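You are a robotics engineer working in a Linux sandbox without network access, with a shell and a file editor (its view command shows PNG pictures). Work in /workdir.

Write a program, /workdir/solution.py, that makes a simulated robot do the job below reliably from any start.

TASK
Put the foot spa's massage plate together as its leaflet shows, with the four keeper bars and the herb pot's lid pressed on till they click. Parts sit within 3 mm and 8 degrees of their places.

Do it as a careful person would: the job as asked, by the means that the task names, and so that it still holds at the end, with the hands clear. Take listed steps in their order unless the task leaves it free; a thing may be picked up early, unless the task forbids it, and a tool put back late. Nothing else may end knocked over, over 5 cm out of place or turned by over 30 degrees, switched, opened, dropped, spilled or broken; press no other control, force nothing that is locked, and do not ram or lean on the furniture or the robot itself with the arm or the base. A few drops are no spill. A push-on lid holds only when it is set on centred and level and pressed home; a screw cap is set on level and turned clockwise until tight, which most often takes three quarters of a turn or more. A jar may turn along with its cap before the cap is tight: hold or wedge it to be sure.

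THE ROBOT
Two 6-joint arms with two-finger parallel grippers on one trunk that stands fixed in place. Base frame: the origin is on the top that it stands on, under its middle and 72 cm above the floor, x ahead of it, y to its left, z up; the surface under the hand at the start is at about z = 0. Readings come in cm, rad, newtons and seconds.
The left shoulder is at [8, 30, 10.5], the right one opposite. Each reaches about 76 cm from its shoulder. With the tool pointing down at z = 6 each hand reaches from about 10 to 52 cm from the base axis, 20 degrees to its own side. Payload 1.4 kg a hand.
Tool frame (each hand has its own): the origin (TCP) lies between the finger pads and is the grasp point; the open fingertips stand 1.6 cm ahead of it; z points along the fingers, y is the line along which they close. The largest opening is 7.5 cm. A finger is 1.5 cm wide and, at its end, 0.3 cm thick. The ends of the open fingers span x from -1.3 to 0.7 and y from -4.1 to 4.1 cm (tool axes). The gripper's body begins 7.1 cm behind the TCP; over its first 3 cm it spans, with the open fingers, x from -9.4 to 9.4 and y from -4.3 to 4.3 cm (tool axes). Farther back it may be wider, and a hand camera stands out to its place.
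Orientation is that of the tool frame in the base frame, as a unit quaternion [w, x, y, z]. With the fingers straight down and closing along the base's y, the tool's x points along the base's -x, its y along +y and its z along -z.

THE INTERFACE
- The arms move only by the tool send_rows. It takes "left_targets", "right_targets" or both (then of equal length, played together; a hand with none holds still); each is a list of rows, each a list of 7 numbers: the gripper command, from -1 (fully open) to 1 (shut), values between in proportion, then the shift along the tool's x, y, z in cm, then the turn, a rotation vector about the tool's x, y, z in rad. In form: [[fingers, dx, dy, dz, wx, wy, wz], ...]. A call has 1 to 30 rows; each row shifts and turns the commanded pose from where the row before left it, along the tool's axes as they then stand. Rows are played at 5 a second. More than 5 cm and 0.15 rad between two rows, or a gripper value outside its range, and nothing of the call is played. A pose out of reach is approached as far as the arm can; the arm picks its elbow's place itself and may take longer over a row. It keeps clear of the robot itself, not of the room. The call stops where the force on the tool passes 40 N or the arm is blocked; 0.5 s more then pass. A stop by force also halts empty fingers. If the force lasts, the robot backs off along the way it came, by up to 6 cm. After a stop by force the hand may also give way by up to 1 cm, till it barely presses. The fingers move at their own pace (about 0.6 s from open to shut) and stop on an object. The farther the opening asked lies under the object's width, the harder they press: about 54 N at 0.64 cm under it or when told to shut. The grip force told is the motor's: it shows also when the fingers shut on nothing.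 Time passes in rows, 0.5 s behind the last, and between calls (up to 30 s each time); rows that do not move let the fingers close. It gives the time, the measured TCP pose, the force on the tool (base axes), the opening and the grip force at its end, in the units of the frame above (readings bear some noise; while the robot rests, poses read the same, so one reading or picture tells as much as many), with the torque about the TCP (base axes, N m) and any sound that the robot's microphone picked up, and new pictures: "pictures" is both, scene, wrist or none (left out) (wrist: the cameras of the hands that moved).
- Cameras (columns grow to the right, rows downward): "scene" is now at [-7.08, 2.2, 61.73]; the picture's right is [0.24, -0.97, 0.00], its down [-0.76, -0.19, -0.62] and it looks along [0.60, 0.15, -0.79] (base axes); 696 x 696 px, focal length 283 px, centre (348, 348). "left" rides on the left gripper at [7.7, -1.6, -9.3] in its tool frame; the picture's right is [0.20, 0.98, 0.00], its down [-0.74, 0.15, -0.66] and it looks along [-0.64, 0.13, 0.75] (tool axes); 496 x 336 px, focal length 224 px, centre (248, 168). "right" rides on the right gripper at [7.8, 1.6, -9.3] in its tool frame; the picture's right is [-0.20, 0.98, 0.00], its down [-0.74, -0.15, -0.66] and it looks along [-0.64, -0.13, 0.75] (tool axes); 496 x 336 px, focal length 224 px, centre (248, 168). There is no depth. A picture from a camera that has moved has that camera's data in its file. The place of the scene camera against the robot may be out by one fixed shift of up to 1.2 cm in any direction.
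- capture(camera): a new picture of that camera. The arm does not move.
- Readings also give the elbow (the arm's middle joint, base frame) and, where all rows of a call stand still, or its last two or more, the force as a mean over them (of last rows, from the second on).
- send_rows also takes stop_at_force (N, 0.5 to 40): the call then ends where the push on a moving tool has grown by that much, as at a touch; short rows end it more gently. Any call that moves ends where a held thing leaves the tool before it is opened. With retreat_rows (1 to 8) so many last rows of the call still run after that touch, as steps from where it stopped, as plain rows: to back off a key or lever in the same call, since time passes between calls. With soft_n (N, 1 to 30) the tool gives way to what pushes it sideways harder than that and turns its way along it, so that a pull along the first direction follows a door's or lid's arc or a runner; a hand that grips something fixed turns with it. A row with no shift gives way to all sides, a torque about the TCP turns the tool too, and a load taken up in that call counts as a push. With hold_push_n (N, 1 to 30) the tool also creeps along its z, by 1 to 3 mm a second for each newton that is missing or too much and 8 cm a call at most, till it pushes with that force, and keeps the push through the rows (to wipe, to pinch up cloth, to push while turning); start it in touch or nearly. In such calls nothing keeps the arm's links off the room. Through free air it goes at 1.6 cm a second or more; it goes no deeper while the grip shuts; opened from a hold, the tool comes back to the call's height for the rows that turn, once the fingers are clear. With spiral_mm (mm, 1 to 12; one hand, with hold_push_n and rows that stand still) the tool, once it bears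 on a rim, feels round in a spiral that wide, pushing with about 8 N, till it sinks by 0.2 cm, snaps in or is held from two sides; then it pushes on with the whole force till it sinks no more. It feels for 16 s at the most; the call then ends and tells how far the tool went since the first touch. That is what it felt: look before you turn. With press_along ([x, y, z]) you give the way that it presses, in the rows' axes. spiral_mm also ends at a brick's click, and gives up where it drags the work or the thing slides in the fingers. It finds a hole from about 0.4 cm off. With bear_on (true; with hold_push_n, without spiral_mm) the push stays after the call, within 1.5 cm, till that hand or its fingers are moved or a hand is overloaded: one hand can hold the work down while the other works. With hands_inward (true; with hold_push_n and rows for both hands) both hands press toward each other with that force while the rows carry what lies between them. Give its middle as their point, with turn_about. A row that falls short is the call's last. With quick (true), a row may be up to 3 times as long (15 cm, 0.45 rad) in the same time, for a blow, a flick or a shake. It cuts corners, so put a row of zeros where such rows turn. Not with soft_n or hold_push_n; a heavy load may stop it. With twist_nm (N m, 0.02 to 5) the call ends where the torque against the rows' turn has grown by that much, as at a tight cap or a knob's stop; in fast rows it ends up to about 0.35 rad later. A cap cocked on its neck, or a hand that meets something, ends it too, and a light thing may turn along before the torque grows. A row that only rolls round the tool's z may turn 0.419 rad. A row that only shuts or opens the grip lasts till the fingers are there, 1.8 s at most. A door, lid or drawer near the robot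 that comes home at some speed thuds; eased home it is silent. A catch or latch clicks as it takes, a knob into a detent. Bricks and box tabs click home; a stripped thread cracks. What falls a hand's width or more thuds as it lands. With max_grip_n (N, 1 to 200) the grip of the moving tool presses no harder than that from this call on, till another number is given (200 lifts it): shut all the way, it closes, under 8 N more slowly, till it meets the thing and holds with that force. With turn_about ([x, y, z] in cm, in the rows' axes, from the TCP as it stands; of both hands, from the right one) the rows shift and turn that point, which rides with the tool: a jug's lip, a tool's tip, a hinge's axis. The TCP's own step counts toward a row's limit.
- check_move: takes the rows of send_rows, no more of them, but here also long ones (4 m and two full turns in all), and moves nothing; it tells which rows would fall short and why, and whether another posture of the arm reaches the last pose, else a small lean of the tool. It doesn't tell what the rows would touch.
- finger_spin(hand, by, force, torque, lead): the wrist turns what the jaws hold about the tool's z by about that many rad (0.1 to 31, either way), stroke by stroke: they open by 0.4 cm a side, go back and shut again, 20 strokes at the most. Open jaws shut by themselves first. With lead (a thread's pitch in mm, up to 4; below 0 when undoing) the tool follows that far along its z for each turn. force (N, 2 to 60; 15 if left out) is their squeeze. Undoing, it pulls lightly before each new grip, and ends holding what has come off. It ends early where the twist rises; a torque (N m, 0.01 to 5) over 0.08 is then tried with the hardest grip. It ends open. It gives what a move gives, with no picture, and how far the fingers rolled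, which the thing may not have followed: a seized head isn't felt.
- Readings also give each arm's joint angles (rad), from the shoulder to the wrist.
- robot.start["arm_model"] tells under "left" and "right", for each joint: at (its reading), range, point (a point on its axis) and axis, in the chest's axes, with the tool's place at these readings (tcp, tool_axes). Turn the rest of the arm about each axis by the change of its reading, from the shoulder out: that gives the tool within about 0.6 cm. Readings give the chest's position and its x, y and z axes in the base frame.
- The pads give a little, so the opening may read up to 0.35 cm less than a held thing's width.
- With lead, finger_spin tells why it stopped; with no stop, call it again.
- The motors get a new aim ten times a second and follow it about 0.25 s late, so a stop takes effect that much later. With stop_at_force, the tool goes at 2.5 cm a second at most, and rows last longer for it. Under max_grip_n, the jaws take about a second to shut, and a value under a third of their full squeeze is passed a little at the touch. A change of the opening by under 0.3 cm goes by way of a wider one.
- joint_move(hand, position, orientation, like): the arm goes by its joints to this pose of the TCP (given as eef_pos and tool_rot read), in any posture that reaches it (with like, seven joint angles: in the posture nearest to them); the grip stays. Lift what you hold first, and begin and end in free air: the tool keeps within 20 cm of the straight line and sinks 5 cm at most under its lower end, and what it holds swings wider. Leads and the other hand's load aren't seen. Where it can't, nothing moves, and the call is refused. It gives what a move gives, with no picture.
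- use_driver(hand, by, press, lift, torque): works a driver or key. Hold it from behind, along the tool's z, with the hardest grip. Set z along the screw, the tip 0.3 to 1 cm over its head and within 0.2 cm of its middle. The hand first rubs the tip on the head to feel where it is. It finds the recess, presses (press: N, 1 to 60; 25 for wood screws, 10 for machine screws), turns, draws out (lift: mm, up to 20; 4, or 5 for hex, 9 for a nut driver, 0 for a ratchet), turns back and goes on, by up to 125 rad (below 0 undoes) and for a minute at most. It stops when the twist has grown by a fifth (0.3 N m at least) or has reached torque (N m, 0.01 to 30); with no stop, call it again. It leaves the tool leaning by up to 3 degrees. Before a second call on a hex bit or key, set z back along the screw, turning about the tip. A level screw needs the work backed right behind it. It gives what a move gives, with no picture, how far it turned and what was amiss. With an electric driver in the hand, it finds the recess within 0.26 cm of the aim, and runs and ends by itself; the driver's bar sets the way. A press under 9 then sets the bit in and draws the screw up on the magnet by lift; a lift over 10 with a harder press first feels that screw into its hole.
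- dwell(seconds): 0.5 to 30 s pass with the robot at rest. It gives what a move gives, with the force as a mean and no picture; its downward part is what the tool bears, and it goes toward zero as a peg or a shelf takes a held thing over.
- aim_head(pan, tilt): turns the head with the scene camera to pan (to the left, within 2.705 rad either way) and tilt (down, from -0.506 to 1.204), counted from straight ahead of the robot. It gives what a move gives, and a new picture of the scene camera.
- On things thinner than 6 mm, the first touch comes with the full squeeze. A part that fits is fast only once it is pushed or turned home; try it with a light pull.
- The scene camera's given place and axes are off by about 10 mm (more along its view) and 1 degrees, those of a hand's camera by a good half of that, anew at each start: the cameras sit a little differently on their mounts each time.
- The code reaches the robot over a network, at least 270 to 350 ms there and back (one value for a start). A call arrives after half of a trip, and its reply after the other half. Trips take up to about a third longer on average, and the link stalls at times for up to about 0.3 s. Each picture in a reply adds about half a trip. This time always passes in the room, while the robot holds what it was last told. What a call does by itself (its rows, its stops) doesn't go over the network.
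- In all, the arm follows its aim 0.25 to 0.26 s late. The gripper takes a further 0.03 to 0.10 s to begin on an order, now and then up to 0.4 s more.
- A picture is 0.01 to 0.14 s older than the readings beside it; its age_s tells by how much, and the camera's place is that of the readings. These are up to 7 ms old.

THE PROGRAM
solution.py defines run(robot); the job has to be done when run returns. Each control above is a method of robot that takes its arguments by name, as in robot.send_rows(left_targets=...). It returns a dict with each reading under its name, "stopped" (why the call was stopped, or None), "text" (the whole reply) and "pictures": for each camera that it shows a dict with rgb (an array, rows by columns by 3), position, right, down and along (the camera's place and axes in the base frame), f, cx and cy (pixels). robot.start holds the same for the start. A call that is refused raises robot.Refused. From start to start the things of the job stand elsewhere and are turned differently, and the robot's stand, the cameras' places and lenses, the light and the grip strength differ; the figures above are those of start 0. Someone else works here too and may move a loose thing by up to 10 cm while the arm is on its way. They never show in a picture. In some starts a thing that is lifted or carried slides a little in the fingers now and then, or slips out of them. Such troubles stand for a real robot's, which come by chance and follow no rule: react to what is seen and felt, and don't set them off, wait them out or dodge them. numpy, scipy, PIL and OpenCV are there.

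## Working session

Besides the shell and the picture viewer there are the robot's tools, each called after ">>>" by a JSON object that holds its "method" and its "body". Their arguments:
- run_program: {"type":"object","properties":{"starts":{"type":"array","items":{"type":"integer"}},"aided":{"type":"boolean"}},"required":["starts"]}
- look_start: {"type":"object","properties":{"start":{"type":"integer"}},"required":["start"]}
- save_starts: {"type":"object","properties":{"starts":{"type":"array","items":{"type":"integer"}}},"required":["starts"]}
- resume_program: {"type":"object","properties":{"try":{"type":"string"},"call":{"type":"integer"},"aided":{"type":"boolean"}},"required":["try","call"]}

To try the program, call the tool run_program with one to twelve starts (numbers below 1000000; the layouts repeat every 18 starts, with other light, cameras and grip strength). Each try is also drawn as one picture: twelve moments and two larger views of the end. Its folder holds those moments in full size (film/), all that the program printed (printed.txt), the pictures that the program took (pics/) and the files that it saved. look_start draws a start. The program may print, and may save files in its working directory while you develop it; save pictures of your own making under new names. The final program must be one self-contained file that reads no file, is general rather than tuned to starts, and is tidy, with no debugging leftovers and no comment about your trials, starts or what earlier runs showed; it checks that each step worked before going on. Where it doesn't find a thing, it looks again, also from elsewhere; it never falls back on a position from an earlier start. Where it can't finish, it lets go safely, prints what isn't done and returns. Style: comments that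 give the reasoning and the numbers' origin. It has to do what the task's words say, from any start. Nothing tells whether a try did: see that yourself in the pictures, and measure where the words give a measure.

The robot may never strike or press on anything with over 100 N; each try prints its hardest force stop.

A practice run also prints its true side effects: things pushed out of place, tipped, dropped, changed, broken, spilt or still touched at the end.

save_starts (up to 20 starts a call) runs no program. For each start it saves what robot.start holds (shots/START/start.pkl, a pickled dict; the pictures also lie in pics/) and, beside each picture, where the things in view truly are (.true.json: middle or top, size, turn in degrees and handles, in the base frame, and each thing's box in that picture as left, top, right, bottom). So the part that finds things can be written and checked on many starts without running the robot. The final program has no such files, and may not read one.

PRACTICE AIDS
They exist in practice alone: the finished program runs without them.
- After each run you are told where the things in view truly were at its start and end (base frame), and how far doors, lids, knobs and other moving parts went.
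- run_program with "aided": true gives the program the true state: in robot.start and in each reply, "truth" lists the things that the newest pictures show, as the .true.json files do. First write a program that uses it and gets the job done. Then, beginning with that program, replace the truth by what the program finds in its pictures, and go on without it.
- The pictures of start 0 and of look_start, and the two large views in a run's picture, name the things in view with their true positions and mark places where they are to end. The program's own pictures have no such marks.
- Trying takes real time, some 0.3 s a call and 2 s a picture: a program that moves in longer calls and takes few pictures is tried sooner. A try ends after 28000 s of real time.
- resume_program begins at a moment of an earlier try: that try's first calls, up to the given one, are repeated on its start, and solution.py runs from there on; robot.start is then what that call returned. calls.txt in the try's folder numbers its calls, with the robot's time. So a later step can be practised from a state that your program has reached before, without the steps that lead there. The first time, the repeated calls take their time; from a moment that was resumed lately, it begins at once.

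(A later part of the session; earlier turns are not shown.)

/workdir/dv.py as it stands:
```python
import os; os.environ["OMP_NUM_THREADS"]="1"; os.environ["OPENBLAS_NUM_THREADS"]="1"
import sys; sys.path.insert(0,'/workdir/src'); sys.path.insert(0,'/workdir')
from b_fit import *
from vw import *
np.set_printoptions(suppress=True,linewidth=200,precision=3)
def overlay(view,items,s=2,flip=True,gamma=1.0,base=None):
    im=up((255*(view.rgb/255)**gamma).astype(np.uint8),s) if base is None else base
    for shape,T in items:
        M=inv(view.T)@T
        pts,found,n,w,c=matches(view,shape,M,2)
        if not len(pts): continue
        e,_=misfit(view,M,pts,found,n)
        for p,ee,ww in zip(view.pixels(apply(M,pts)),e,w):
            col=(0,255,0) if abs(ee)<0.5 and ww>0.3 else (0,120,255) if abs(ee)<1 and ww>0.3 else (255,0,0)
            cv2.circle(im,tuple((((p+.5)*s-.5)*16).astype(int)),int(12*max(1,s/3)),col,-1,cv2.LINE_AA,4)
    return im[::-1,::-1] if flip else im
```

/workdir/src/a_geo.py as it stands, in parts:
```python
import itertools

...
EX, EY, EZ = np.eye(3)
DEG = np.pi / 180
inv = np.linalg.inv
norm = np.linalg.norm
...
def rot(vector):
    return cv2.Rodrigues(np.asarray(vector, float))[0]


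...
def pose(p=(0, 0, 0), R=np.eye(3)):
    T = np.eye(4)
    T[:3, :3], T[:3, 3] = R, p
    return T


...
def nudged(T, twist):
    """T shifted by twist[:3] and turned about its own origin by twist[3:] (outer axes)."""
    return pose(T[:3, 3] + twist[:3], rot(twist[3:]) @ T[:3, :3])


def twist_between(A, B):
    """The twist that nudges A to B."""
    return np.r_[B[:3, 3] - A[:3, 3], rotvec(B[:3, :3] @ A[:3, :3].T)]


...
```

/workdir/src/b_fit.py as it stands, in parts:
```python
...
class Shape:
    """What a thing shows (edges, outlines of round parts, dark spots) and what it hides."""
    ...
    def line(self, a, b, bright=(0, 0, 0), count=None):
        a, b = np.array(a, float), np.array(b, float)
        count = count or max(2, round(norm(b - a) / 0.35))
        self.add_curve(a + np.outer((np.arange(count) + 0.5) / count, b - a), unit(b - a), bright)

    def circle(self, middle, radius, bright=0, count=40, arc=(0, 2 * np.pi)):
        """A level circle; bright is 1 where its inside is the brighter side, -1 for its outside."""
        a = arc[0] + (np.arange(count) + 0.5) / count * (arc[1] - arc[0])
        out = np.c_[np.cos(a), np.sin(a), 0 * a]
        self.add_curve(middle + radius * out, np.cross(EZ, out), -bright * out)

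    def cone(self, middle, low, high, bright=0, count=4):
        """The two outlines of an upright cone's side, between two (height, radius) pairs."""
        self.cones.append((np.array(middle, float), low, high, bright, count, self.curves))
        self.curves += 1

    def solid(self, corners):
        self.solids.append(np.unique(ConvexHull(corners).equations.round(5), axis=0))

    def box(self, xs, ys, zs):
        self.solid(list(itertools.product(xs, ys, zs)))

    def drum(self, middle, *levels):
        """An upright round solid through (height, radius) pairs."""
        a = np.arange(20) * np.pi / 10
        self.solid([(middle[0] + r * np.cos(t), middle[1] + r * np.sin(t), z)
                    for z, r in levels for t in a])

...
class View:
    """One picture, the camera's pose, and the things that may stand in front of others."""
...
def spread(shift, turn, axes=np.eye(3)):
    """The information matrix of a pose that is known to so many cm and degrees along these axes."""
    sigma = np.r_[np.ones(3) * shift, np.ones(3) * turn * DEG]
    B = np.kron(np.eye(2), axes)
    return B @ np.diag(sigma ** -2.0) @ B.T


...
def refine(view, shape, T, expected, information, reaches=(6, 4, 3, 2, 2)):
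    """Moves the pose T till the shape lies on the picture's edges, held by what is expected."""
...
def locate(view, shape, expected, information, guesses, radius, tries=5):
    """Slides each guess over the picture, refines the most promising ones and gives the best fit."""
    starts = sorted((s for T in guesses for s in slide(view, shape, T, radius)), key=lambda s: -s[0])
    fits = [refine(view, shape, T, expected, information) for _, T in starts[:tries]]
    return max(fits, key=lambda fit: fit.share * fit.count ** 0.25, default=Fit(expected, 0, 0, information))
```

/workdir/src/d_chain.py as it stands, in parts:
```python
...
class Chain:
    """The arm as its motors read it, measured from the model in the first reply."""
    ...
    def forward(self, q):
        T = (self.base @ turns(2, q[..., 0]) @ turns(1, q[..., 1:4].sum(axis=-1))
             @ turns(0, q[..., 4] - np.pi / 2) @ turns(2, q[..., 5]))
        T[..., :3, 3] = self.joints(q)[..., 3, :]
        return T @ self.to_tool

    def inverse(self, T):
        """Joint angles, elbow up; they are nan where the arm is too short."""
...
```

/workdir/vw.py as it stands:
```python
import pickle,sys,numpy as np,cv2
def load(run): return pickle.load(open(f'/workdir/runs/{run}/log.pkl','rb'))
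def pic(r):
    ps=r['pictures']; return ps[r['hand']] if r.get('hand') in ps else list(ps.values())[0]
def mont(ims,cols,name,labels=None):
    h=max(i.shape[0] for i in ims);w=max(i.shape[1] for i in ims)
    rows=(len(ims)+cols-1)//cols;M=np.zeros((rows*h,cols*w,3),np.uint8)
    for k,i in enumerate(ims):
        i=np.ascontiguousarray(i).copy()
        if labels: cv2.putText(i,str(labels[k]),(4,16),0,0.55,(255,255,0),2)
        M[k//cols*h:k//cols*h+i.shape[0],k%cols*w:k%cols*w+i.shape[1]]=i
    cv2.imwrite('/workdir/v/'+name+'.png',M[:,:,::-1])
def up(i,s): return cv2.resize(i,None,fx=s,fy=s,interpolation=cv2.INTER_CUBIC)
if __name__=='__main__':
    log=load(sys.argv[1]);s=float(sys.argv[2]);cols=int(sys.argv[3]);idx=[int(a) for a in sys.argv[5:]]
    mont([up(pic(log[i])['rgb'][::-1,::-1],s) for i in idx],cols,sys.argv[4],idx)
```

>>> {"method": "run_program", "body": {"starts": [3,21,39,12], "aided": true}}

```text
start 3: the program ran to its end; ended at 394 s after 170 calls; force stops 0; side effects: none; picture: runs/009_start3/film.png
truly, at the start (base frame, cm): ribbed brown roller middle [51.4, 18.5, 2.6], turned -90.0 degrees; ribbed brown roller middle [39.4, -26.5, 2.6], turned -90.0 degrees; knobbed orange roller middle [51.4, -26.5, 2.6], turned -90.0 degrees; knobbed orange roller middle [39.4, 18.5, 2.6], turned -90.0 degrees; fluted teal roller middle [45.4, 18.5, 2.6], turned -90.0 degrees; fluted teal roller middle [45.4, -26.5, 2.6], turned -90.0 degrees; pumice disc middle [31.2, 10.9, 2.6], turned 73.0 degrees; herb pot middle [32.0, -23.0, 2.3], turned 165.0 degrees; keeper bar middle [23.4, -0.7, 1.5], turned 55.0 degrees; keeper bar middle [11.1, 5.2, 0.6], turned -172.0 degrees; keeper bar middle [16.2, -22.2, 1.1], turned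 93.0 degrees; keeper bar middle [25.5, 15.5, 1.5], turned 2.0 degrees; herb pot lid middle [12.1, -10.4, 0.8], turned -9.0 degrees; yellow t-shirt middle [34.6, 40.4, 3.0]; green t-shirt middle [33.9, -46.0, 2.6]; massage plate middle [45.3, -4.0, 2.8], turned -90.0 degrees
truly, at the end (base frame, cm): ribbed brown roller middle [51.6, 18.7, 2.6], turned -90.0 degrees; ribbed brown roller middle [39.6, -26.6, 2.6], turned -90.0 degrees; knobbed orange roller middle [51.4, -26.5, 2.6], turned -90.0 degrees; knobbed orange roller middle [39.5, 18.6, 2.6], turned -90.0 degrees; fluted teal roller middle [45.5, 18.6, 2.6], turned -90.0 degrees; fluted teal roller middle [45.4, -26.5, 2.6], turned -90.0 degrees; pumice disc middle [31.2, 10.9, 2.6], turned 73.0 degrees; herb pot middle [32.0, -23.0, 2.3], turned 165.0 degrees; keeper bar middle [23.4, -0.7, 1.5], turned 55.0 degrees; keeper bar middle [11.1, 5.2, 0.6], turned -172.0 degrees; keeper bar middle [16.2, -22.2, 1.1], turned 93.0 degrees; keeper bar middle [25.5, 15.5, 1.5], turned 2.0 degrees; herb pot lid middle [12.1, -10.4, 0.8], turned -9.0 degrees; green t-shirt middle [33.9, -46.0, 2.6]; yellow t-shirt middle [34.6, 40.4, 3.0]; folded child's t-shirt middle [59.0, -49.0, 3.1], turned -89.0 degrees
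2.98 2.97 3.01 2.94 2.89 2.89

start 21: the program ran to its end; ended at 386 s after 171 calls; force stops 0; side effects: none; picture: runs/009_start21/film.png
truly, at the start (base frame, cm): ribbed brown roller middle [51.4, 18.5, 2.6], turned -90.0 degrees; ribbed brown roller middle [39.4, -26.5, 2.6], turned -90.0 degrees; knobbed orange roller middle [51.4, -26.5, 2.6], turned -90.0 degrees; knobbed orange roller middle [39.4, 18.5, 2.6], turned -90.0 degrees; fluted teal roller middle [45.4, 18.5, 2.6], turned -90.0 degrees; fluted teal roller middle [45.4, -26.5, 2.6], turned -90.0 degrees; pumice disc middle [31.2, 10.9, 2.6], turned 73.0 degrees; herb pot middle [32.0, -23.0, 2.3], turned 165.0 degrees; keeper bar middle [23.4, -0.7, 1.5], turned 55.0 degrees; keeper bar middle [11.1, 5.2, 0.6], turned -172.0 degrees; keeper bar middle [16.2, -22.2, 1.1], turned 93.0 degrees; keeper bar middle [25.5, 15.5, 1.5], turned 2.0 degrees; herb pot lid middle [12.1, -10.4, 0.8], turned -9.0 degrees; yellow t-shirt middle [34.6, 40.4, 3.0]; green t-shirt middle [33.9, -46.0, 2.6]; massage plate middle [45.3, -4.0, 2.8], turned -90.0 degrees
truly, at the end (base frame, cm): ribbed brown roller middle [51.5, 18.7, 2.6], turned -90.0 degrees; ribbed brown roller middle [39.6, -26.5, 2.6], turned -90.0 degrees; knobbed orange roller middle [51.4, -26.5, 2.6], turned -90.0 degrees; knobbed orange roller middle [39.3, 18.6, 2.9], turned -85.0 degrees; fluted teal roller middle [45.1, 18.5, 2.9], turned -84.0 degrees; fluted teal roller middle [45.4, -26.6, 2.6], turned -90.0 degrees; pumice disc middle [31.2, 10.9, 2.6], turned 73.0 degrees; herb pot middle [32.0, -23.0, 2.3], turned 165.0 degrees; keeper bar middle [23.4, -0.7, 1.5], turned 55.0 degrees; keeper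 bar middle [11.1, 5.2, 0.6], turned -172.0 degrees; keeper bar middle [16.2, -22.2, 1.1], turned 93.0 degrees; keeper bar middle [25.5, 15.5, 1.5], turned 2.0 degrees; herb pot lid middle [12.1, -10.4, 0.8], turned -9.0 degrees; green t-shirt middle [33.9, -46.0, 2.6]; yellow t-shirt middle [34.6, 40.4, 3.0]; folded child's t-shirt middle [59.0, -49.0, 3.1], turned -89.0 degrees
2.92 2.96 2.94 2.91 2.9 2.91

start 39: the program ran to its end; ended at 377 s after 171 calls; force stops 0; side effects: none; picture: runs/009_start39/film.png
truly, at the start (base frame, cm): ribbed brown roller middle [51.4, 18.5, 2.6], turned -90.0 degrees; ribbed brown roller middle [39.4, -26.5, 2.6], turned -90.0 degrees; knobbed orange roller middle [51.4, -26.5, 2.6], turned -90.0 degrees; knobbed orange roller middle [39.4, 18.5, 2.6], turned -90.0 degrees; fluted teal roller middle [45.4, 18.5, 2.6], turned -90.0 degrees; fluted teal roller middle [45.4, -26.5, 2.6], turned -90.0 degrees; pumice disc middle [31.2, 10.9, 2.6], turned 73.0 degrees; herb pot middle [32.0, -23.0, 2.3], turned 165.0 degrees; keeper bar middle [23.4, -0.7, 1.5], turned 55.0 degrees; keeper bar middle [11.1, 5.2, 0.6], turned -172.0 degrees; keeper bar middle [16.2, -22.2, 1.1], turned 93.0 degrees; keeper bar middle [25.5, 15.5, 1.5], turned 2.0 degrees; herb pot lid middle [12.1, -10.4, 0.8], turned -9.0 degrees; yellow t-shirt middle [34.6, 40.4, 3.0]; green t-shirt middle [33.9, -46.0, 2.6]; massage plate middle [45.3, -4.0, 2.8], turned -90.0 degrees
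truly, at the end (base frame, cm): ribbed brown roller middle [51.1, 18.7, 2.9], turned -84.0 degrees; ribbed brown roller middle [39.4, -26.6, 2.6], turned -90.0 degrees; knobbed orange roller middle [51.4, -26.5, 2.6], turned -90.0 degrees; knobbed orange roller middle [39.5, 18.6, 2.6], turned -90.0 degrees; fluted teal roller middle [45.5, 18.8, 2.6], turned -90.0 degrees; fluted teal roller middle [45.5, -26.6, 2.6], turned -90.0 degrees; pumice disc middle [31.2, 10.9, 2.6], turned 73.0 degrees; herb pot middle [32.0, -23.0, 2.3], turned 165.0 degrees; keeper bar middle [23.4, -0.7, 1.5], turned 55.0 degrees; keeper bar middle [11.1, 5.2, 0.6], turned -172.0 degrees; keeper bar middle [16.2, -22.2, 1.1], turned 93.0 degrees; keeper bar middle [25.5, 15.5, 1.5], turned 2.0 degrees; herb pot lid middle [12.1, -10.4, 0.8], turned -9.0 degrees; green t-shirt middle [33.9, -46.0, 2.6]; yellow t-shirt middle [34.6, 40.4, 3.0]; folded child's t-shirt middle [59.0, -49.0, 3.1], turned -89.0 degrees
2.95 2.96 2.97 2.9 2.91 2.91

start 12: the program ran to its end; ended at 385 s after 171 calls; force stops 0; side effects: none; picture: runs/009_start12/film.png
truly, at the start (base frame, cm): ribbed brown roller middle [46.4, 18.5, 2.6], turned -90.0 degrees; ribbed brown roller middle [34.4, -26.5, 2.6], turned -90.0 degrees; knobbed orange roller middle [46.4, -26.5, 2.6], turned -90.0 degrees; knobbed orange roller middle [34.4, 18.5, 2.6], turned -90.0 degrees; fluted teal roller middle [40.4, 18.5, 2.6], turned -90.0 degrees; fluted teal roller middle [40.4, -26.5, 2.6], turned -90.0 degrees; pumice disc middle [45.4, 26.7, 2.2], turned 156.0 degrees; herb pot middle [19.2, 4.2, 2.3], turned -87.0 degrees; keeper bar middle [11.4, -8.3, 0.6], turned -152.0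 degrees; keeper bar middle [26.5, 15.5, 1.5], turned -2.0 degrees; keeper bar middle [40.0, -34.0, 1.1], turned -80.0 degrees; keeper bar middle [10.6, 15.6, 0.6], turned -164.0 degrees; herb pot lid middle [28.8, -24.0, 1.7], turned -161.0 degrees; yellow t-shirt middle [29.6, 40.4, 3.0]; green t-shirt middle [28.9, -46.0, 2.6]; folded child's t-shirt middle [54.0, -49.0, 3.1], turned -89.0 degrees
truly, at the end (base frame, cm): ribbed brown roller middle [46.6, 18.7, 2.6], turned -90.0 degrees; ribbed brown roller middle [34.6, -26.7, 2.6], turned -90.0 degrees; knobbed orange roller middle [45.7, -26.5, 3.1], turned -92.0 degrees; knobbed orange roller middle [34.4, 18.5, 2.6], turned -90.0 degrees; fluted teal roller middle [40.6, 18.7, 2.6], turned -90.0 degrees; fluted teal roller middle [39.7, -26.6, 3.1], turned -91.0 degrees; pumice disc middle [45.4, 26.7, 2.2], turned 156.0 degrees; herb pot middle [19.2, 4.2, 2.3], turned -87.0 degrees; keeper bar middle [11.4, -8.3, 0.6], turned -152.0 degrees; keeper bar middle [26.5, 15.5, 1.5], turned -2.0 degrees; keeper bar middle [40.0, -34.1, 1.1], turned -80.0 degrees; keeper bar middle [10.6, 15.6, 0.6], turned -164.0 degrees; herb pot lid middle [28.8, -24.0, 1.7], turned -161.0 degrees; green t-shirt middle [28.9, -46.0, 2.6]; yellow t-shirt middle [29.6, 40.4, 3.0]; folded child's t-shirt middle [54.0, -49.0, 3.1], turned -89.0 degrees
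2.96 2.93 2.95 2.97 3.02 2.92
```

```bash
cd /workdir; python3 - <<'E'
from dv import *
log=load('009_start3')
print([(i,r['hand'][0],r['tag']) for i,r in enumerate(log) if r.get('pictures') and r['tag']!='plate'])
idx=[i for i,r in enumerate(log) if r.get('pictures') and r['hand']=='left' and r['tag'] in('roller','held')]
sel=[idx[k] for k in (2,3,4,7,8,9,12,13,14)]
mont([up(pic(log[i])['rgb'][::-1,::-1][60:300,110:400],2.2) for i in sel],3,'a',sel)
mont([up(pic(log[2])['rgb'][100:560],1.8)],1,'b')
E
```

```text
[(2, 's', 'scene'), (31, 'l', 'roller'), (32, 'l', 'roller'), (33, 'l', 'roller'), (36, 'l', 'pre'), (37, 'l', 'grip'), (39, 'l', 'held'), (41, 'l', 'held'), (49, 'l', 'roller'), (50, 'l', 'roller'), (51, 'l', 'roller'), (54, 'l', 'pre'), (55, 'l', 'grip'), (57, 'l', 'held'), (59, 'l', 'held'), (67, 'l', 'roller'), (68, 'l', 'roller'), (69, 'l', 'roller'), (72, 'l', 'pre'), (73, 'l', 'grip'), (75, 'l', 'held'), (77, 'l', 'held'), (114, 'r', 'roller'), (115, 'r', 'roller'), (116, 'r', 'roller'), (119, 'r', 'pre'), (120, 'r', 'grip'), (122, 'r', 'held'), (124, 'r', 'held'), (132, 'r', 'roller'), (133, 'r', 'roller'), (134, 'r', 'roller'), (137, 'r', 'pre'), (138, 'r', 'grip'), (140, 'r', 'held'), (142, 'r', 'held'), (150, 'r', 'roller'), (151, 'r', 'roller'), (152, 'r', 'roller'), (155, 'r', 'pre'), (156, 'r', 'grip'), (158, 'r', 'held'), (160, 'r', 'held')]
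```

View /workdir/v/a.png

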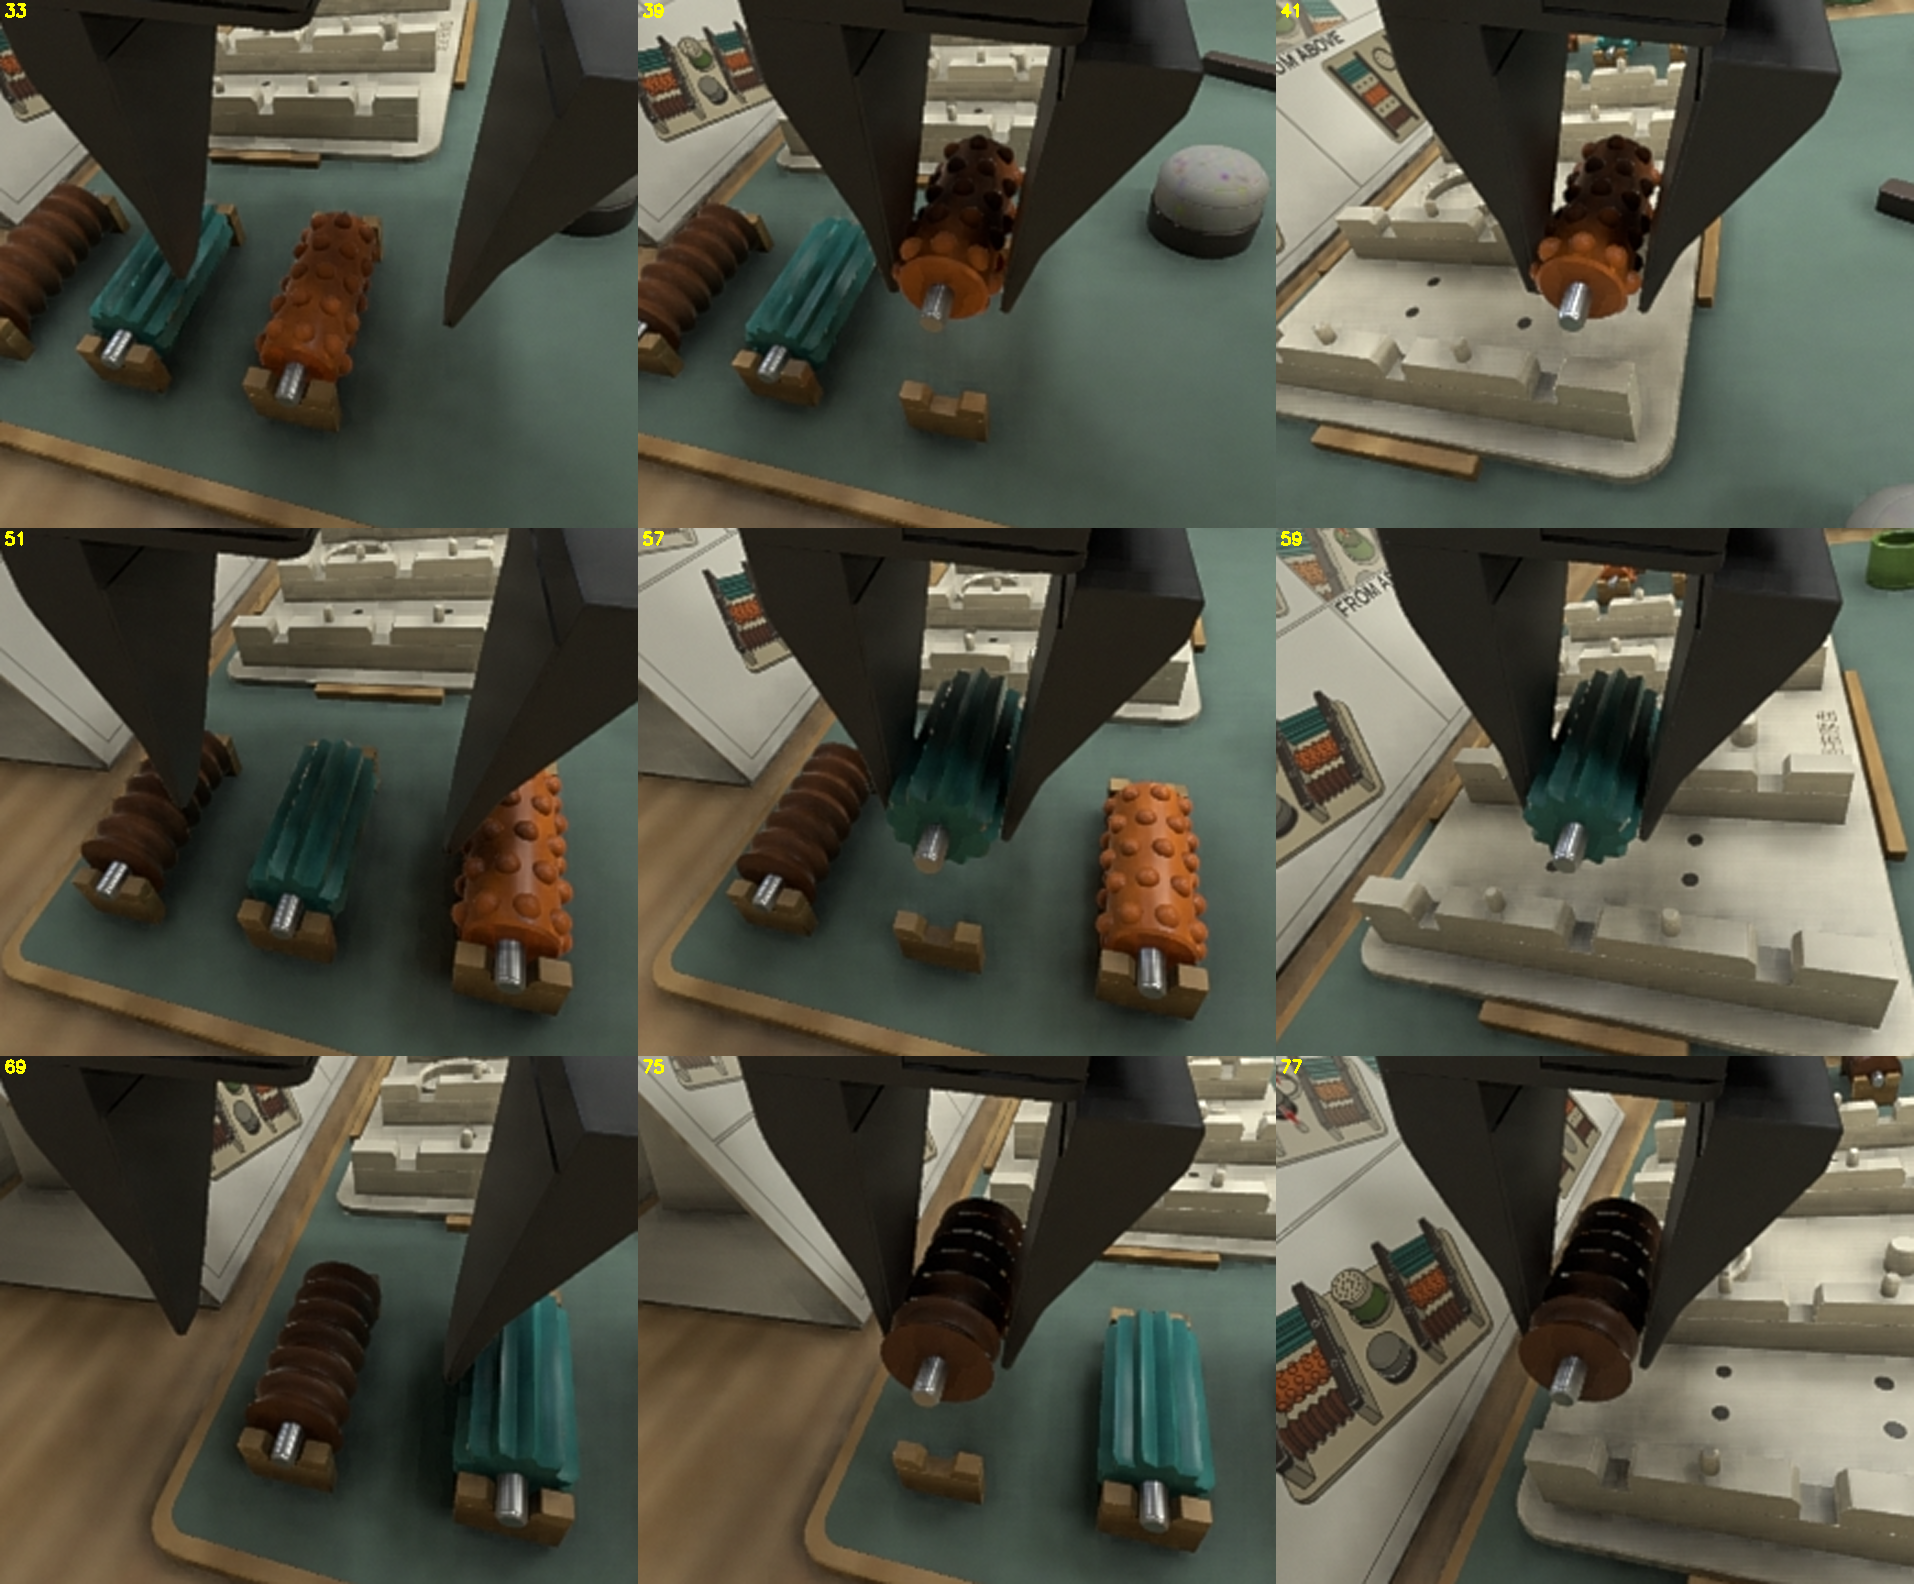

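View /workdir/v/b.png

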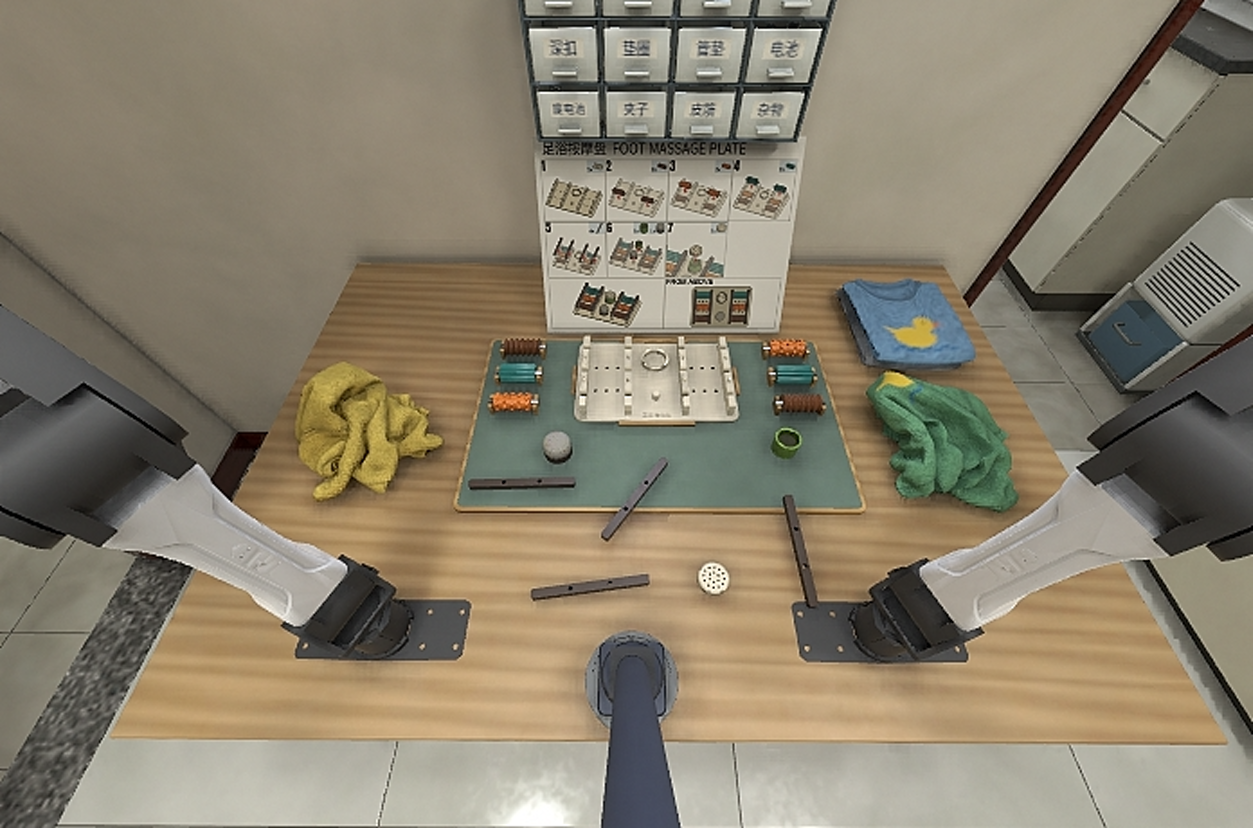

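```bash
cd /workdir; cat > src/c_shapes.py <<'E'
from b_fit import *
# --------------------------------------------------------------------------------------
# The things' shapes, measured in close-up pictures.  The plate's frame has its origin in the
# middle of its underside, x toward its far edge and z up.
# --------------------------------------------------------------------------------------

MAT = 0.9                            # the work board's thickness
SLAB, WALL, SLOT, PEG = 0.5, 2.9, 1.92, 3.7   # heights of floor, walls, slot floors and peg tips
WALLS, LANES, SLOTS, PEGS = (-11.5, -4.5, 4.5, 11.5), (-8, 8), (-5, 0, 5), (-2.5, 2.5)
POST, RING = (-4, 0), (4, 0)


def plate_shape():
    s = Shape()
    for y in WALLS:
        s.box((-7.5, 7.5), (y - 0.5, y + 0.5), (0, SLOT))
        for a, b in ((-7.5, -5.62), (-4.38, -0.62), (0.62, 4.38), (5.62, 7.5)):
            # The slots are 0.84 wide and open out by 0.2 a side at the top.
            s.solid([(x, y + side, z) for side in (-0.5, 0.5) for z, more in ((WALL, 0), (WALL - 0.2, 0.2), (SLAB, 0.2))
                     for x in (max(a - more, -7.5), min(b + more, 7.5))])
            for k in (-1, 1):
                s.line((a, y + k / 2, WALL), (b, y + k / 2, WALL), -k * EY)
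        for k in (-1, 1):
            s.line((-7.5, y + k / 2, SLAB), (7.5, y + k / 2, SLAB), k * EY, 30)
            s.line((7.5 * k, y - 0.5, WALL), (7.5 * k, y + 0.5, WALL), -k * EX)
            s.line((7.5 * k, y - 0.5, SLAB), (7.5 * k, y + 0.5, SLAB), k * EX)
            for x in (-7.5, 7.5):
                s.line((x, y + k / 2, SLAB + 0.1), (x, y + k / 2, WALL - 0.1), count=5)
            for x in SLOTS:
                s.line((x - 0.32, y + k / 2, SLOT), (x + 0.32, y + k / 2, SLOT))
                for side in (-0.42, 0.42):
                    s.line((x + side, y + k / 2, SLOT + 0.1), (x + side, y + k / 2, WALL - 0.3))
        for x in PEGS:
            s.cone((x, y), (WALL + 0.1, 0.25), (WALL + 0.45, 0.25), count=2)
    for k in (-1, 1):
        s.line((8.5 * k, -11.5, SLAB), (8.5 * k, 11.5, SLAB), -k * EX, 50)
        s.line((-7, 13 * k, SLAB), (7, 13 * k, SLAB), -k * EY, 30)
        for j in (-1, 1):            # cleats hide the middle of the lower rim
            s.line((8.5 * k, 6.5 * j, 0.05), (8.5 * k, 11.5 * j, 0.05), -k * EX)
            s.line((3.5 * j, 13 * k, 0.05), (7 * j, 13 * k, 0.05), -k * EY)
    corners = [(7, 11.5), (-7, 11.5), (-7, -11.5), (7, -11.5)]
    for i, corner in enumerate(corners):
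        for z in (0.05, SLAB):
            s.circle((*corner, z), 1.5, 1, 6, (i * np.pi / 2, (i + 1) * np.pi / 2))
    s.solid([(x + 1.5 * np.cos(a), y + 1.5 * np.sin(a), z) for x, y in corners
             for a in np.arange(12) * np.pi / 6 for z in (-0.1, SLAB)])
    for radius, side in ((2.3, 1), (1.945, -1)):
        s.circle((*RING, 1.18), radius, side, 32)
        s.circle((*RING, SLAB), radius, -side, 32)
    for a in np.arange(8) * np.pi / 4:
        s.solid([(RING[0] + r * np.cos(a + b), r * np.sin(a + b), z)
                 for r in (2.1, 2.3) for b in (0, np.pi / 4) for z in (0, 1.18)])
    s.cone(POST, (SLAB + 0.1, 0.585), (1.42, 0.585), count=3)
    s.circle((*POST, SLAB), 0.585, -1, 12)
    s.circle((*POST, 1.67), 0.485, 1, 12)
    s.drum(POST, (0, 0.585), (1.47, 0.585), (1.67, 0.485))
    s.spots = np.array([(x, y + d, SLAB, 0.25) for x in PEGS for y in LANES for d in (-1.8, 0, 1.8)])
    return s


# A finger's outline in the tool's frame as (x, distance from its gripping face, z).
FINGER_BACK = [(0.47, 0.32, 1.64), (0.49, 0.8, -1.11), (0.47, 2.39, -4.84)]
FINGER_FLARE = [(0.48, -0.02, 1.46), (-0.64, 0.05, 1.64), (-1.93, 0.06, 0.24), (-5.41, 0.31, -3.57)]


@functools.lru_cache(maxsize=8)
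def hand_shape(opening):
    s = Shape()
    for side in (-1, 1):
        def placed(points):
            return (np.array(points, float) + EY * opening / 2) * [1, side, 1]
        for chain in (placed(FINGER_BACK), placed(FINGER_FLARE)):
            for a, b in zip(chain, chain[1:]):
                s.line(a, b)
        waist = [(0.49, 0, -1.11), FINGER_BACK[1], (-3.2, 0.1, -1.11), (-3.2, 0.4, -1.11)]
        s.solid(placed(waist + FINGER_FLARE[:3] + [FINGER_BACK[0], (-0.64, 0.3, 1.64), (0.48, 0, 1.64)]))
        s.solid(placed(waist + [FINGER_BACK[2], FINGER_FLARE[3]]
                       + [(x, y, -7) for x in (0.5, -8) for y in (0.3, 2.45)]))
    s.box((-9, 0.5), (-4.5, 4.5), (-14, -5.9))
    return s


PLATE = plate_shape()
E
sed -i 's/^import itertools/import functools\nimport itertools/' src/a_geo.py
cat > em1.py <<'E'
from dv import *; from d_chain import *; from c_shapes import *; from kin import q2R
from scipy.optimize import least_squares
import time
run=sys.argv[1];log=load(run);st=pickle.load(open(f'runs/{run}/start.pkl','rb'));P=pose((40.3 if run.endswith('12') else 45.3,-4,.9));out={}
for h in ('left','right'):
    C=Chain(st,h);v=View(st['pictures'][h]);v.T=inv(pose(st[h+'_eef_pos'],q2R(st[h+'_tool_rot'])))@v.told
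    f=locate(v,hand_shape(7.5),np.eye(4),spread(.9,.6),[pose(v.T[:3,2]*d) for d in np.arange(-1.6,1.7,.4)],50,9);X=inv(f.T)@v.T
    print(h,'mount',f.share,f.count,twist_between(v.T,X)*[1,1,1,57.3,57.3,57.3])
    D=[];x=np.zeros(12)
    def model(x,q): return C.forward(q+x[:6])@nudged(np.eye(4),x[6:])
    for i,r in enumerate(log):
        if not r.get('pictures') or r['hand']!=h or r['tag'] not in('plate','roller'): continue
        q=C.inverse(pose(r[h+'_eef_pos'],q2R(r[h+'_tool_rot'])));v=View(pic(r),model(x,q)@X,[(hand_shape(7.5),inv(X),.25)])
        t=time.time()
        if len(D)<3: f=locate(v,PLATE,P,spread(3,8),[v.T@pose((0,0,dz),rot(EZ*a*DEG))@inv(v.T)@P for a in (-6,-3,0,3,6) for dz in (-1.5,0,1.5)],45,10)
        else: f=locate(v,PLATE,P,spread(2,4),[v.T@pose((0,0,dz))@inv(v.T)@P for dz in (-.7,0,.7)],20,3)
        f=refine(v,PLATE,f.T,P,spread(2,4),(3,2,2))
        T=P@inv(f.T)@v.T@inv(X);e=twist_between(v.T@inv(X),T)
        print(f'{f.share:.2f}/{f.count}/{norm(e[:3]):.1f}',end=' ')
        if f.share>.7 and f.count>100:
            D.append((i,q,T,f,r['tag']))
            x=least_squares(lambda x:np.r_[np.concatenate([twist_between(model(x,d[1]),d[2])/([.15]*3+[.4*DEG]*3) for d in D]),x/([.02]*6+[.5]*3+[.04]*3)],x,loss='soft_l1').x
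    print();print(x*([57.3]*6+[1]*3+[57.3]*3));out[h]=(X,D)
pickle.dump(out,open(f'runs/{run}/fix.pkl','wb'))
E
(python3 em1.py 009_start3; python3 em1.py 009_start21) > /tmp/o1 & (python3 em1.py 009_start39; python3 em1.py 009_start12) > /tmp/o2; wait; cat /tmp/o1 /tmp/o2
```

```text
left mount 1.0 63 [ 0.542  0.246 -0.902  0.278 -0.188 -0.058]
0.89/591/0.8 0.88/533/0.3 0.88/663/0.6 0.89/747/0.3 0.90/770/0.2 0.90/757/0.1 0.87/716/0.5 0.88/703/0.7 0.84/654/1.2 0.88/488/1.2 0.83/750/0.5 0.86/778/0.4 0.83/443/0.7 0.84/560/0.7 0.92/390/0.5 0.86/513/0.2 0.83/259/0.5 0.84/480/0.6 0.83/709/0.6 0.86/460/0.7 0.93/607/0.4 0.90/702/0.4 0.89/382/0.5 0.95/352/0.9 0.85/611/0.3 0.85/585/1.0 0.88/346/0.3 0.83/330/0.3 0.86/167/0.3 0.87/270/0.6 0.84/352/0.4 0.84/143/0.6 0.88/142/0.8 0.85/303/0.6 0.78/107/0.4 
[ 0.68   1.857 -2.444  4.302 -1.431 -0.556 -0.103 -0.17   0.464  0.209  0.101 -2.675]
right mount 0.9523809523809523 63 [ 0.184  0.116  0.589 -0.345  0.132  0.024]
0.88/681/0.4 0.92/804/0.1 0.86/436/0.1 0.84/428/0.1 0.90/783/0.3 0.87/758/0.2 0.84/405/0.2 0.87/504/0.3 0.90/369/0.3 0.92/613/0.3 0.88/664/0.2 0.87/620/0.1 0.86/583/0.3 0.85/787/0.2 0.83/571/0.2 0.91/384/0.2 0.88/761/0.2 0.88/503/0.3 0.89/205/0.4 0.88/502/0.2 0.87/821/0.2 0.90/688/0.2 0.87/588/0.1 0.88/784/0.1 0.88/642/0.2 0.86/384/0.3 0.89/378/0.3 0.89/454/0.3 0.85/302/0.2 0.87/358/0.3 0.86/328/0.2 0.88/150/0.2 0.82/289/0.3 0.83/206/0.2 
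[-0.641  0.002  1.08  -0.941 -1.981 -0.009  0.124 -0.038 -0.393  0.051  0.104  0.024]
left mount 0.9903994656237002 63 [-0.427  0.267  0.871 -0.162  0.044  0.099]
0.89/202/0.9 0.84/652/0.8 0.88/758/0.5 0.87/765/0.3 0.90/785/0.3 0.90/747/0.4 0.90/561/0.8 0.84/429/0.3 0.89/724/0.2 0.85/452/0.7 0.90/471/0.6 0.88/762/0.2 0.86/589/0.5 0.87/509/1.0 0.85/642/0.9 0.86/797/0.9 0.88/723/0.6 0.85/789/0.8 0.84/537/0.3 0.89/599/0.3 0.90/544/0.4 0.90/729/0.1 0.90/536/0.9 0.88/766/0.6 0.88/778/0.1 0.88/740/0.8 0.90/258/0.7 0.89/269/0.5 0.90/350/0.6 0.89/219/0.9 0.85/234/0.6 0.89/245/0.4 0.86/113/1.0 0.85/190/0.7 0.83/153/0.5 
[ 0.77   1.316 -1.389  3.731 -1.269 -0.55  -0.139 -0.106  0.464 -0.163  0.358 -2.98 ]
right mount 0.9883327881009226 63 [ 0.551  0.341 -0.053  0.409 -0.001 -0.282]
0.81/646/0.3 0.87/779/0.2 0.87/831/0.3 0.83/554/0.2 0.81/458/0.0 0.85/809/0.2 0.83/699/0.2 0.87/855/0.4 0.87/384/0.4 0.90/459/0.4 0.83/829/0.3 0.88/510/0.2 0.91/753/0.2 0.88/484/0.4 0.83/471/0.2 0.84/646/0.1 0.81/755/0.1 0.83/619/0.2 0.84/438/0.2 0.86/774/0.2 0.90/743/0.4 0.81/652/0.5 0.85/625/0.5 0.87/630/0.3 0.88/716/0.2 0.84/660/0.2 0.86/417/0.2 0.83/393/0.2 0.85/375/0.3 0.83/321/0.1 0.82/409/0.2 0.87/271/0.2 0.89/165/0.1 0.85/346/0.2 0.81/172/0.2 
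[-0.712 -0.08   1.143 -1.04  -1.95  -0.063  0.089 -0.041 -0.464 -0.067  0.029 -0.185]
left mount 1.0 63 [-1.089 -0.387  0.825 -0.034 -0.277  0.176]
0.87/407/0.6 0.87/506/0.3 0.88/433/0.2 0.84/423/0.5 0.86/688/0.4 0.91/716/0.7 0.90/550/0.5 0.88/590/0.5 0.87/671/0.6 0.88/749/0.5 0.89/389/0.3 0.87/609/0.4 0.89/857/0.6 0.85/626/0.6 0.84/740/0.5 0.80/600/0.7 0.85/540/0.4 0.89/442/0.6 0.89/401/0.6 0.79/230/0.3 0.80/202/0.4 0.80/327/0.6 0.83/769/1.0 0.87/886/0.3 0.84/441/1.4 0.85/592/0.3 0.88/277/0.6 0.87/260/0.4 0.88/271/0.5 0.88/218/0.8 0.82/261/0.5 0.88/192/0.4 0.84/110/1.0 0.84/217/0.6 0.80/132/0.6 
[ 0.765  1.008 -1.877  4.554 -1.307 -0.52  -0.216 -0.144  0.85   0.286  0.102 -2.445]
right mount 0.9841269841269841 63 [-0.465 -0.061  0.264 -0.303 -0.491  0.082]
0.83/349/0.4 0.84/726/0.3 0.86/696/0.2 0.81/722/0.1 0.80/841/0.1 0.80/422/0.2 0.78/594/0.2 0.82/469/0.2 0.84/641/0.3 0.82/475/0.4 0.84/323/0.4 0.90/393/0.2 0.83/597/0.2 0.83/555/0.1 0.82/689/0.3 0.85/470/0.2 0.78/531/0.4 0.82/502/0.3 0.78/644/0.1 0.82/872/0.2 0.89/739/0.1 0.85/677/0.2 0.84/441/0.1 0.81/474/0.1 0.88/555/0.1 0.80/612/0.3 0.83/359/0.2 0.80/333/0.2 0.84/363/0.2 0.82/264/0.2 0.83/312/0.2 0.86/251/0.2 0.85/132/0.1 0.84/228/0.2 0.83/143/0.2 
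[-0.626 -0.082  1.075 -0.969 -1.827 -0.008  0.112 -0.022 -0.429 -0.154 -0.165  0.002]
left mount 1.0 63 [ 0.175  0.427  0.386 -0.428  0.084  0.228]
0.82/509/0.3 0.83/361/0.3 0.85/430/0.2 0.84/777/0.1 0.89/459/0.4 0.78/348/0.2 0.82/390/0.3 0.82/439/0.3 0.87/389/0.6 0.87/307/0.4 0.85/754/0.3 0.89/723/0.2 0.82/671/0.2 0.85/659/0.0 0.83/544/0.4 0.84/775/0.3 0.80/614/0.2 0.88/557/0.2 0.84/709/0.1 0.82/509/0.2 0.82/602/0.1 0.91/247/0.3 0.89/758/0.3 0.84/688/0.0 0.84/719/0.3 0.90/529/0.5 0.85/359/0.3 0.82/383/0.2 0.84/479/0.2 0.82/281/0.2 0.83/346/0.2 0.87/359/0.1 0.86/149/0.2 0.81/271/0.3 0.82/230/0.2 
[-0.283 -0.097  1.354 -1.584 -0.423 -0.346  0.081 -0.12  -0.478  0.098  0.015 -1.308]
right mount 1.0 63 [-0.769 -0.043  0.538 -0.593  0.047  0.261]
0.92/365/0.3 0.90/436/0.2 0.90/418/0.4 0.87/577/0.1 0.87/495/0.3 0.86/479/0.6 0.89/714/0.5 0.88/687/0.5 0.87/719/0.2 0.92/783/0.5 0.89/569/0.3 0.88/556/0.4 0.92/469/0.3 0.89/468/0.2 0.89/653/0.2 0.91/530/0.2 0.86/380/0.4 0.88/675/0.2 0.90/467/0.1 0.87/534/0.2 0.89/606/0.3 0.92/637/0.4 0.90/798/0.2 0.89/734/0.2 0.90/626/0.2 0.89/440/0.5 0.88/294/0.3 0.88/288/0.2 0.88/327/0.3 0.88/229/0.4 0.87/273/0.3 0.90/217/0.2 0.88/117/0.5 0.85/202/0.3 0.85/141/0.2 
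[-1.096  0.583  0.08   0.877 -0.896  0.534  0.005  0.148 -0.088 -0.18  -0.08   2.554]
```

```bash
cd /workdir; cat > em2.py <<'E'
from dv import *; from d_chain import *
from scipy.optimize import least_squares
st=pickle.load(open('runs/009_start3/start.pkl','rb'))
sets={}
for run in ('009_start3','009_start21','009_start39','009_start12'):
    F=pickle.load(open(f'runs/{run}/fix.pkl','rb'))
    for h in F: sets.setdefault((h,run.endswith('12')),[]).extend([(d[1],d[2]) for d in F[h][1] if d[3].count>300])
im=np.full((6*220,6*300,3),255,np.uint8)
for (h,k),D in sets.items():
    C=Chain(st,h);q=np.array([d[0] for d in D]);T=np.array([d[1] for d in D]);dq=(C.inverse(T)-q)*57.3
    T0=C.forward(q);e=np.array([twist_between(a,b) for a,b in zip(T0,T)])*[1,1,1,57.3,57.3,57.3]
    print(h,k,len(D),'dq mean',dq.mean(0),'sd',dq.std(0),'\n   cart',e.mean(0),e.std(0))
    A=np.c_[np.ones(len(q)),q-q.mean(0)];c=np.linalg.lstsq(A,dq,rcond=None)[0];print(c[1:].T.round(1),(dq-A@c).std(0))
    if (h,k)==('left',False):
        for i in range(6):
            for j in range(6):
                cv2.rectangle(im,(j*300,i*220),(j*300+300,i*220+220),(0,0,0))
                for a,b in zip(q[:,j],dq[:,i]): cv2.circle(im,(int(j*300+10+280*(a-q[:,j].min())/np.ptp(q[:,j])),int(i*220+110-(b-dq[:,i].mean())*40)),2,(255,0,0),-1)
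cv2.imwrite('v/a.png',im)
E
python3 em2.py
```

```text
left False 79 dq mean [ 1.125  2.185 -1.686  3.374 -1.076 -2.85 ] sd [0.79  0.894 1.888 1.225 0.569 0.79 ] 
   cart [ 0.139  1.079 -0.885  2.242  2.888  4.032] [0.375 0.48  0.327 1.124 1.336 0.364]
[[-1.3 -3.1 -1.7 -0.4 -0.3  0. ]
 [ 1.6 -2.1 -3.1 -1.2  0.7 -0. ]
 [-2.7  1.7  4.8  1.7 -1.4  0.1]
 [ 0.3  0.2 -2.3 -1.2  2.4  0. ]
 [ 0.3 -3.1 -2.5 -1.9 -1.2  0.1]
 [-1.5 -2.3 -1.  -0.2  0.1 -0. ]] [0.308 0.441 0.817 0.481 0.307 0.372]
right False 92 dq mean [-0.729 -0.764  1.117 -0.311 -1.942 -0.171] sd [0.372 0.296 0.699 0.533 0.326 0.334] 
   cart [-0.341 -0.103 -0.115  1.384  0.716  0.108] [0.128 0.114 0.201 0.574 0.631 0.443]
[[ 0.9 -0.1 -0.2 -0.1 -0.2  0. ]
 [ 0.2  1.   1.   0.2 -0.1 -0.1]
 [ 0.4 -0.5 -1.6 -0.2  0.3  0.2]
 [-0.  -0.8  0.2 -0.5 -0.4 -0.2]
 [ 0.8  0.4  0.3  0.3 -1.1 -0. ]
 [ 0.8  0.8  0.6  0.4 -0.   0. ]] [0.185 0.235 0.36  0.248 0.207 0.205]
left True 30 dq mean [-0.387 -0.808  1.354 -0.88  -0.487 -1.752] sd [0.268 0.421 0.549 0.457 0.25  0.271] 
   cart [-0.328 -0.042 -0.121 -0.299 -0.179  1.372] [0.118 0.099 0.18  0.362 0.248 0.252]
[[ 1.   0.9  0.4 -0.1 -0.1  0. ]
 [-1.7  0.7  0.9  0.2  0.   0.1]
 [ 1.2  0.  -1.5  0.  -0.2 -0.2]
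 [-0.5 -0.9  0.3 -0.6  0.2  0.3]
 [ 0.7  0.4  0.4  0.1 -0.7 -0.1]
 [ 0.8 -0.3 -0.8 -1.  -0.  -0. ]] [0.123 0.157 0.238 0.196 0.148 0.141]
right True 27 dq mean [-1.372  0.395  0.164  1.014 -1.104  2.783] sd [0.376 0.361 0.606 0.383 0.382 0.325] 
   cart [-0.162 -0.506 -0.35   0.579  2.248 -3.601] [0.209 0.315 0.214 1.014 0.709 0.433]
[[-0.2  0.2 -0.3  0.6  0.1  0.1]
 [-0.8 -0.  -0.3 -0.2 -0.4 -0.2]
 [ 1.3 -1.2 -0.4 -0.   0.4  0.2]
 [ 0.1  0.2 -0.5 -0.6 -1.2 -0.2]
 [ 0.5  1.3  1.   1.1 -0.8  0.1]
 [-0.3  0.1 -0.5  0.3 -0.1  0.1]] [0.181 0.123 0.219 0.17  0.107 0.159]
```

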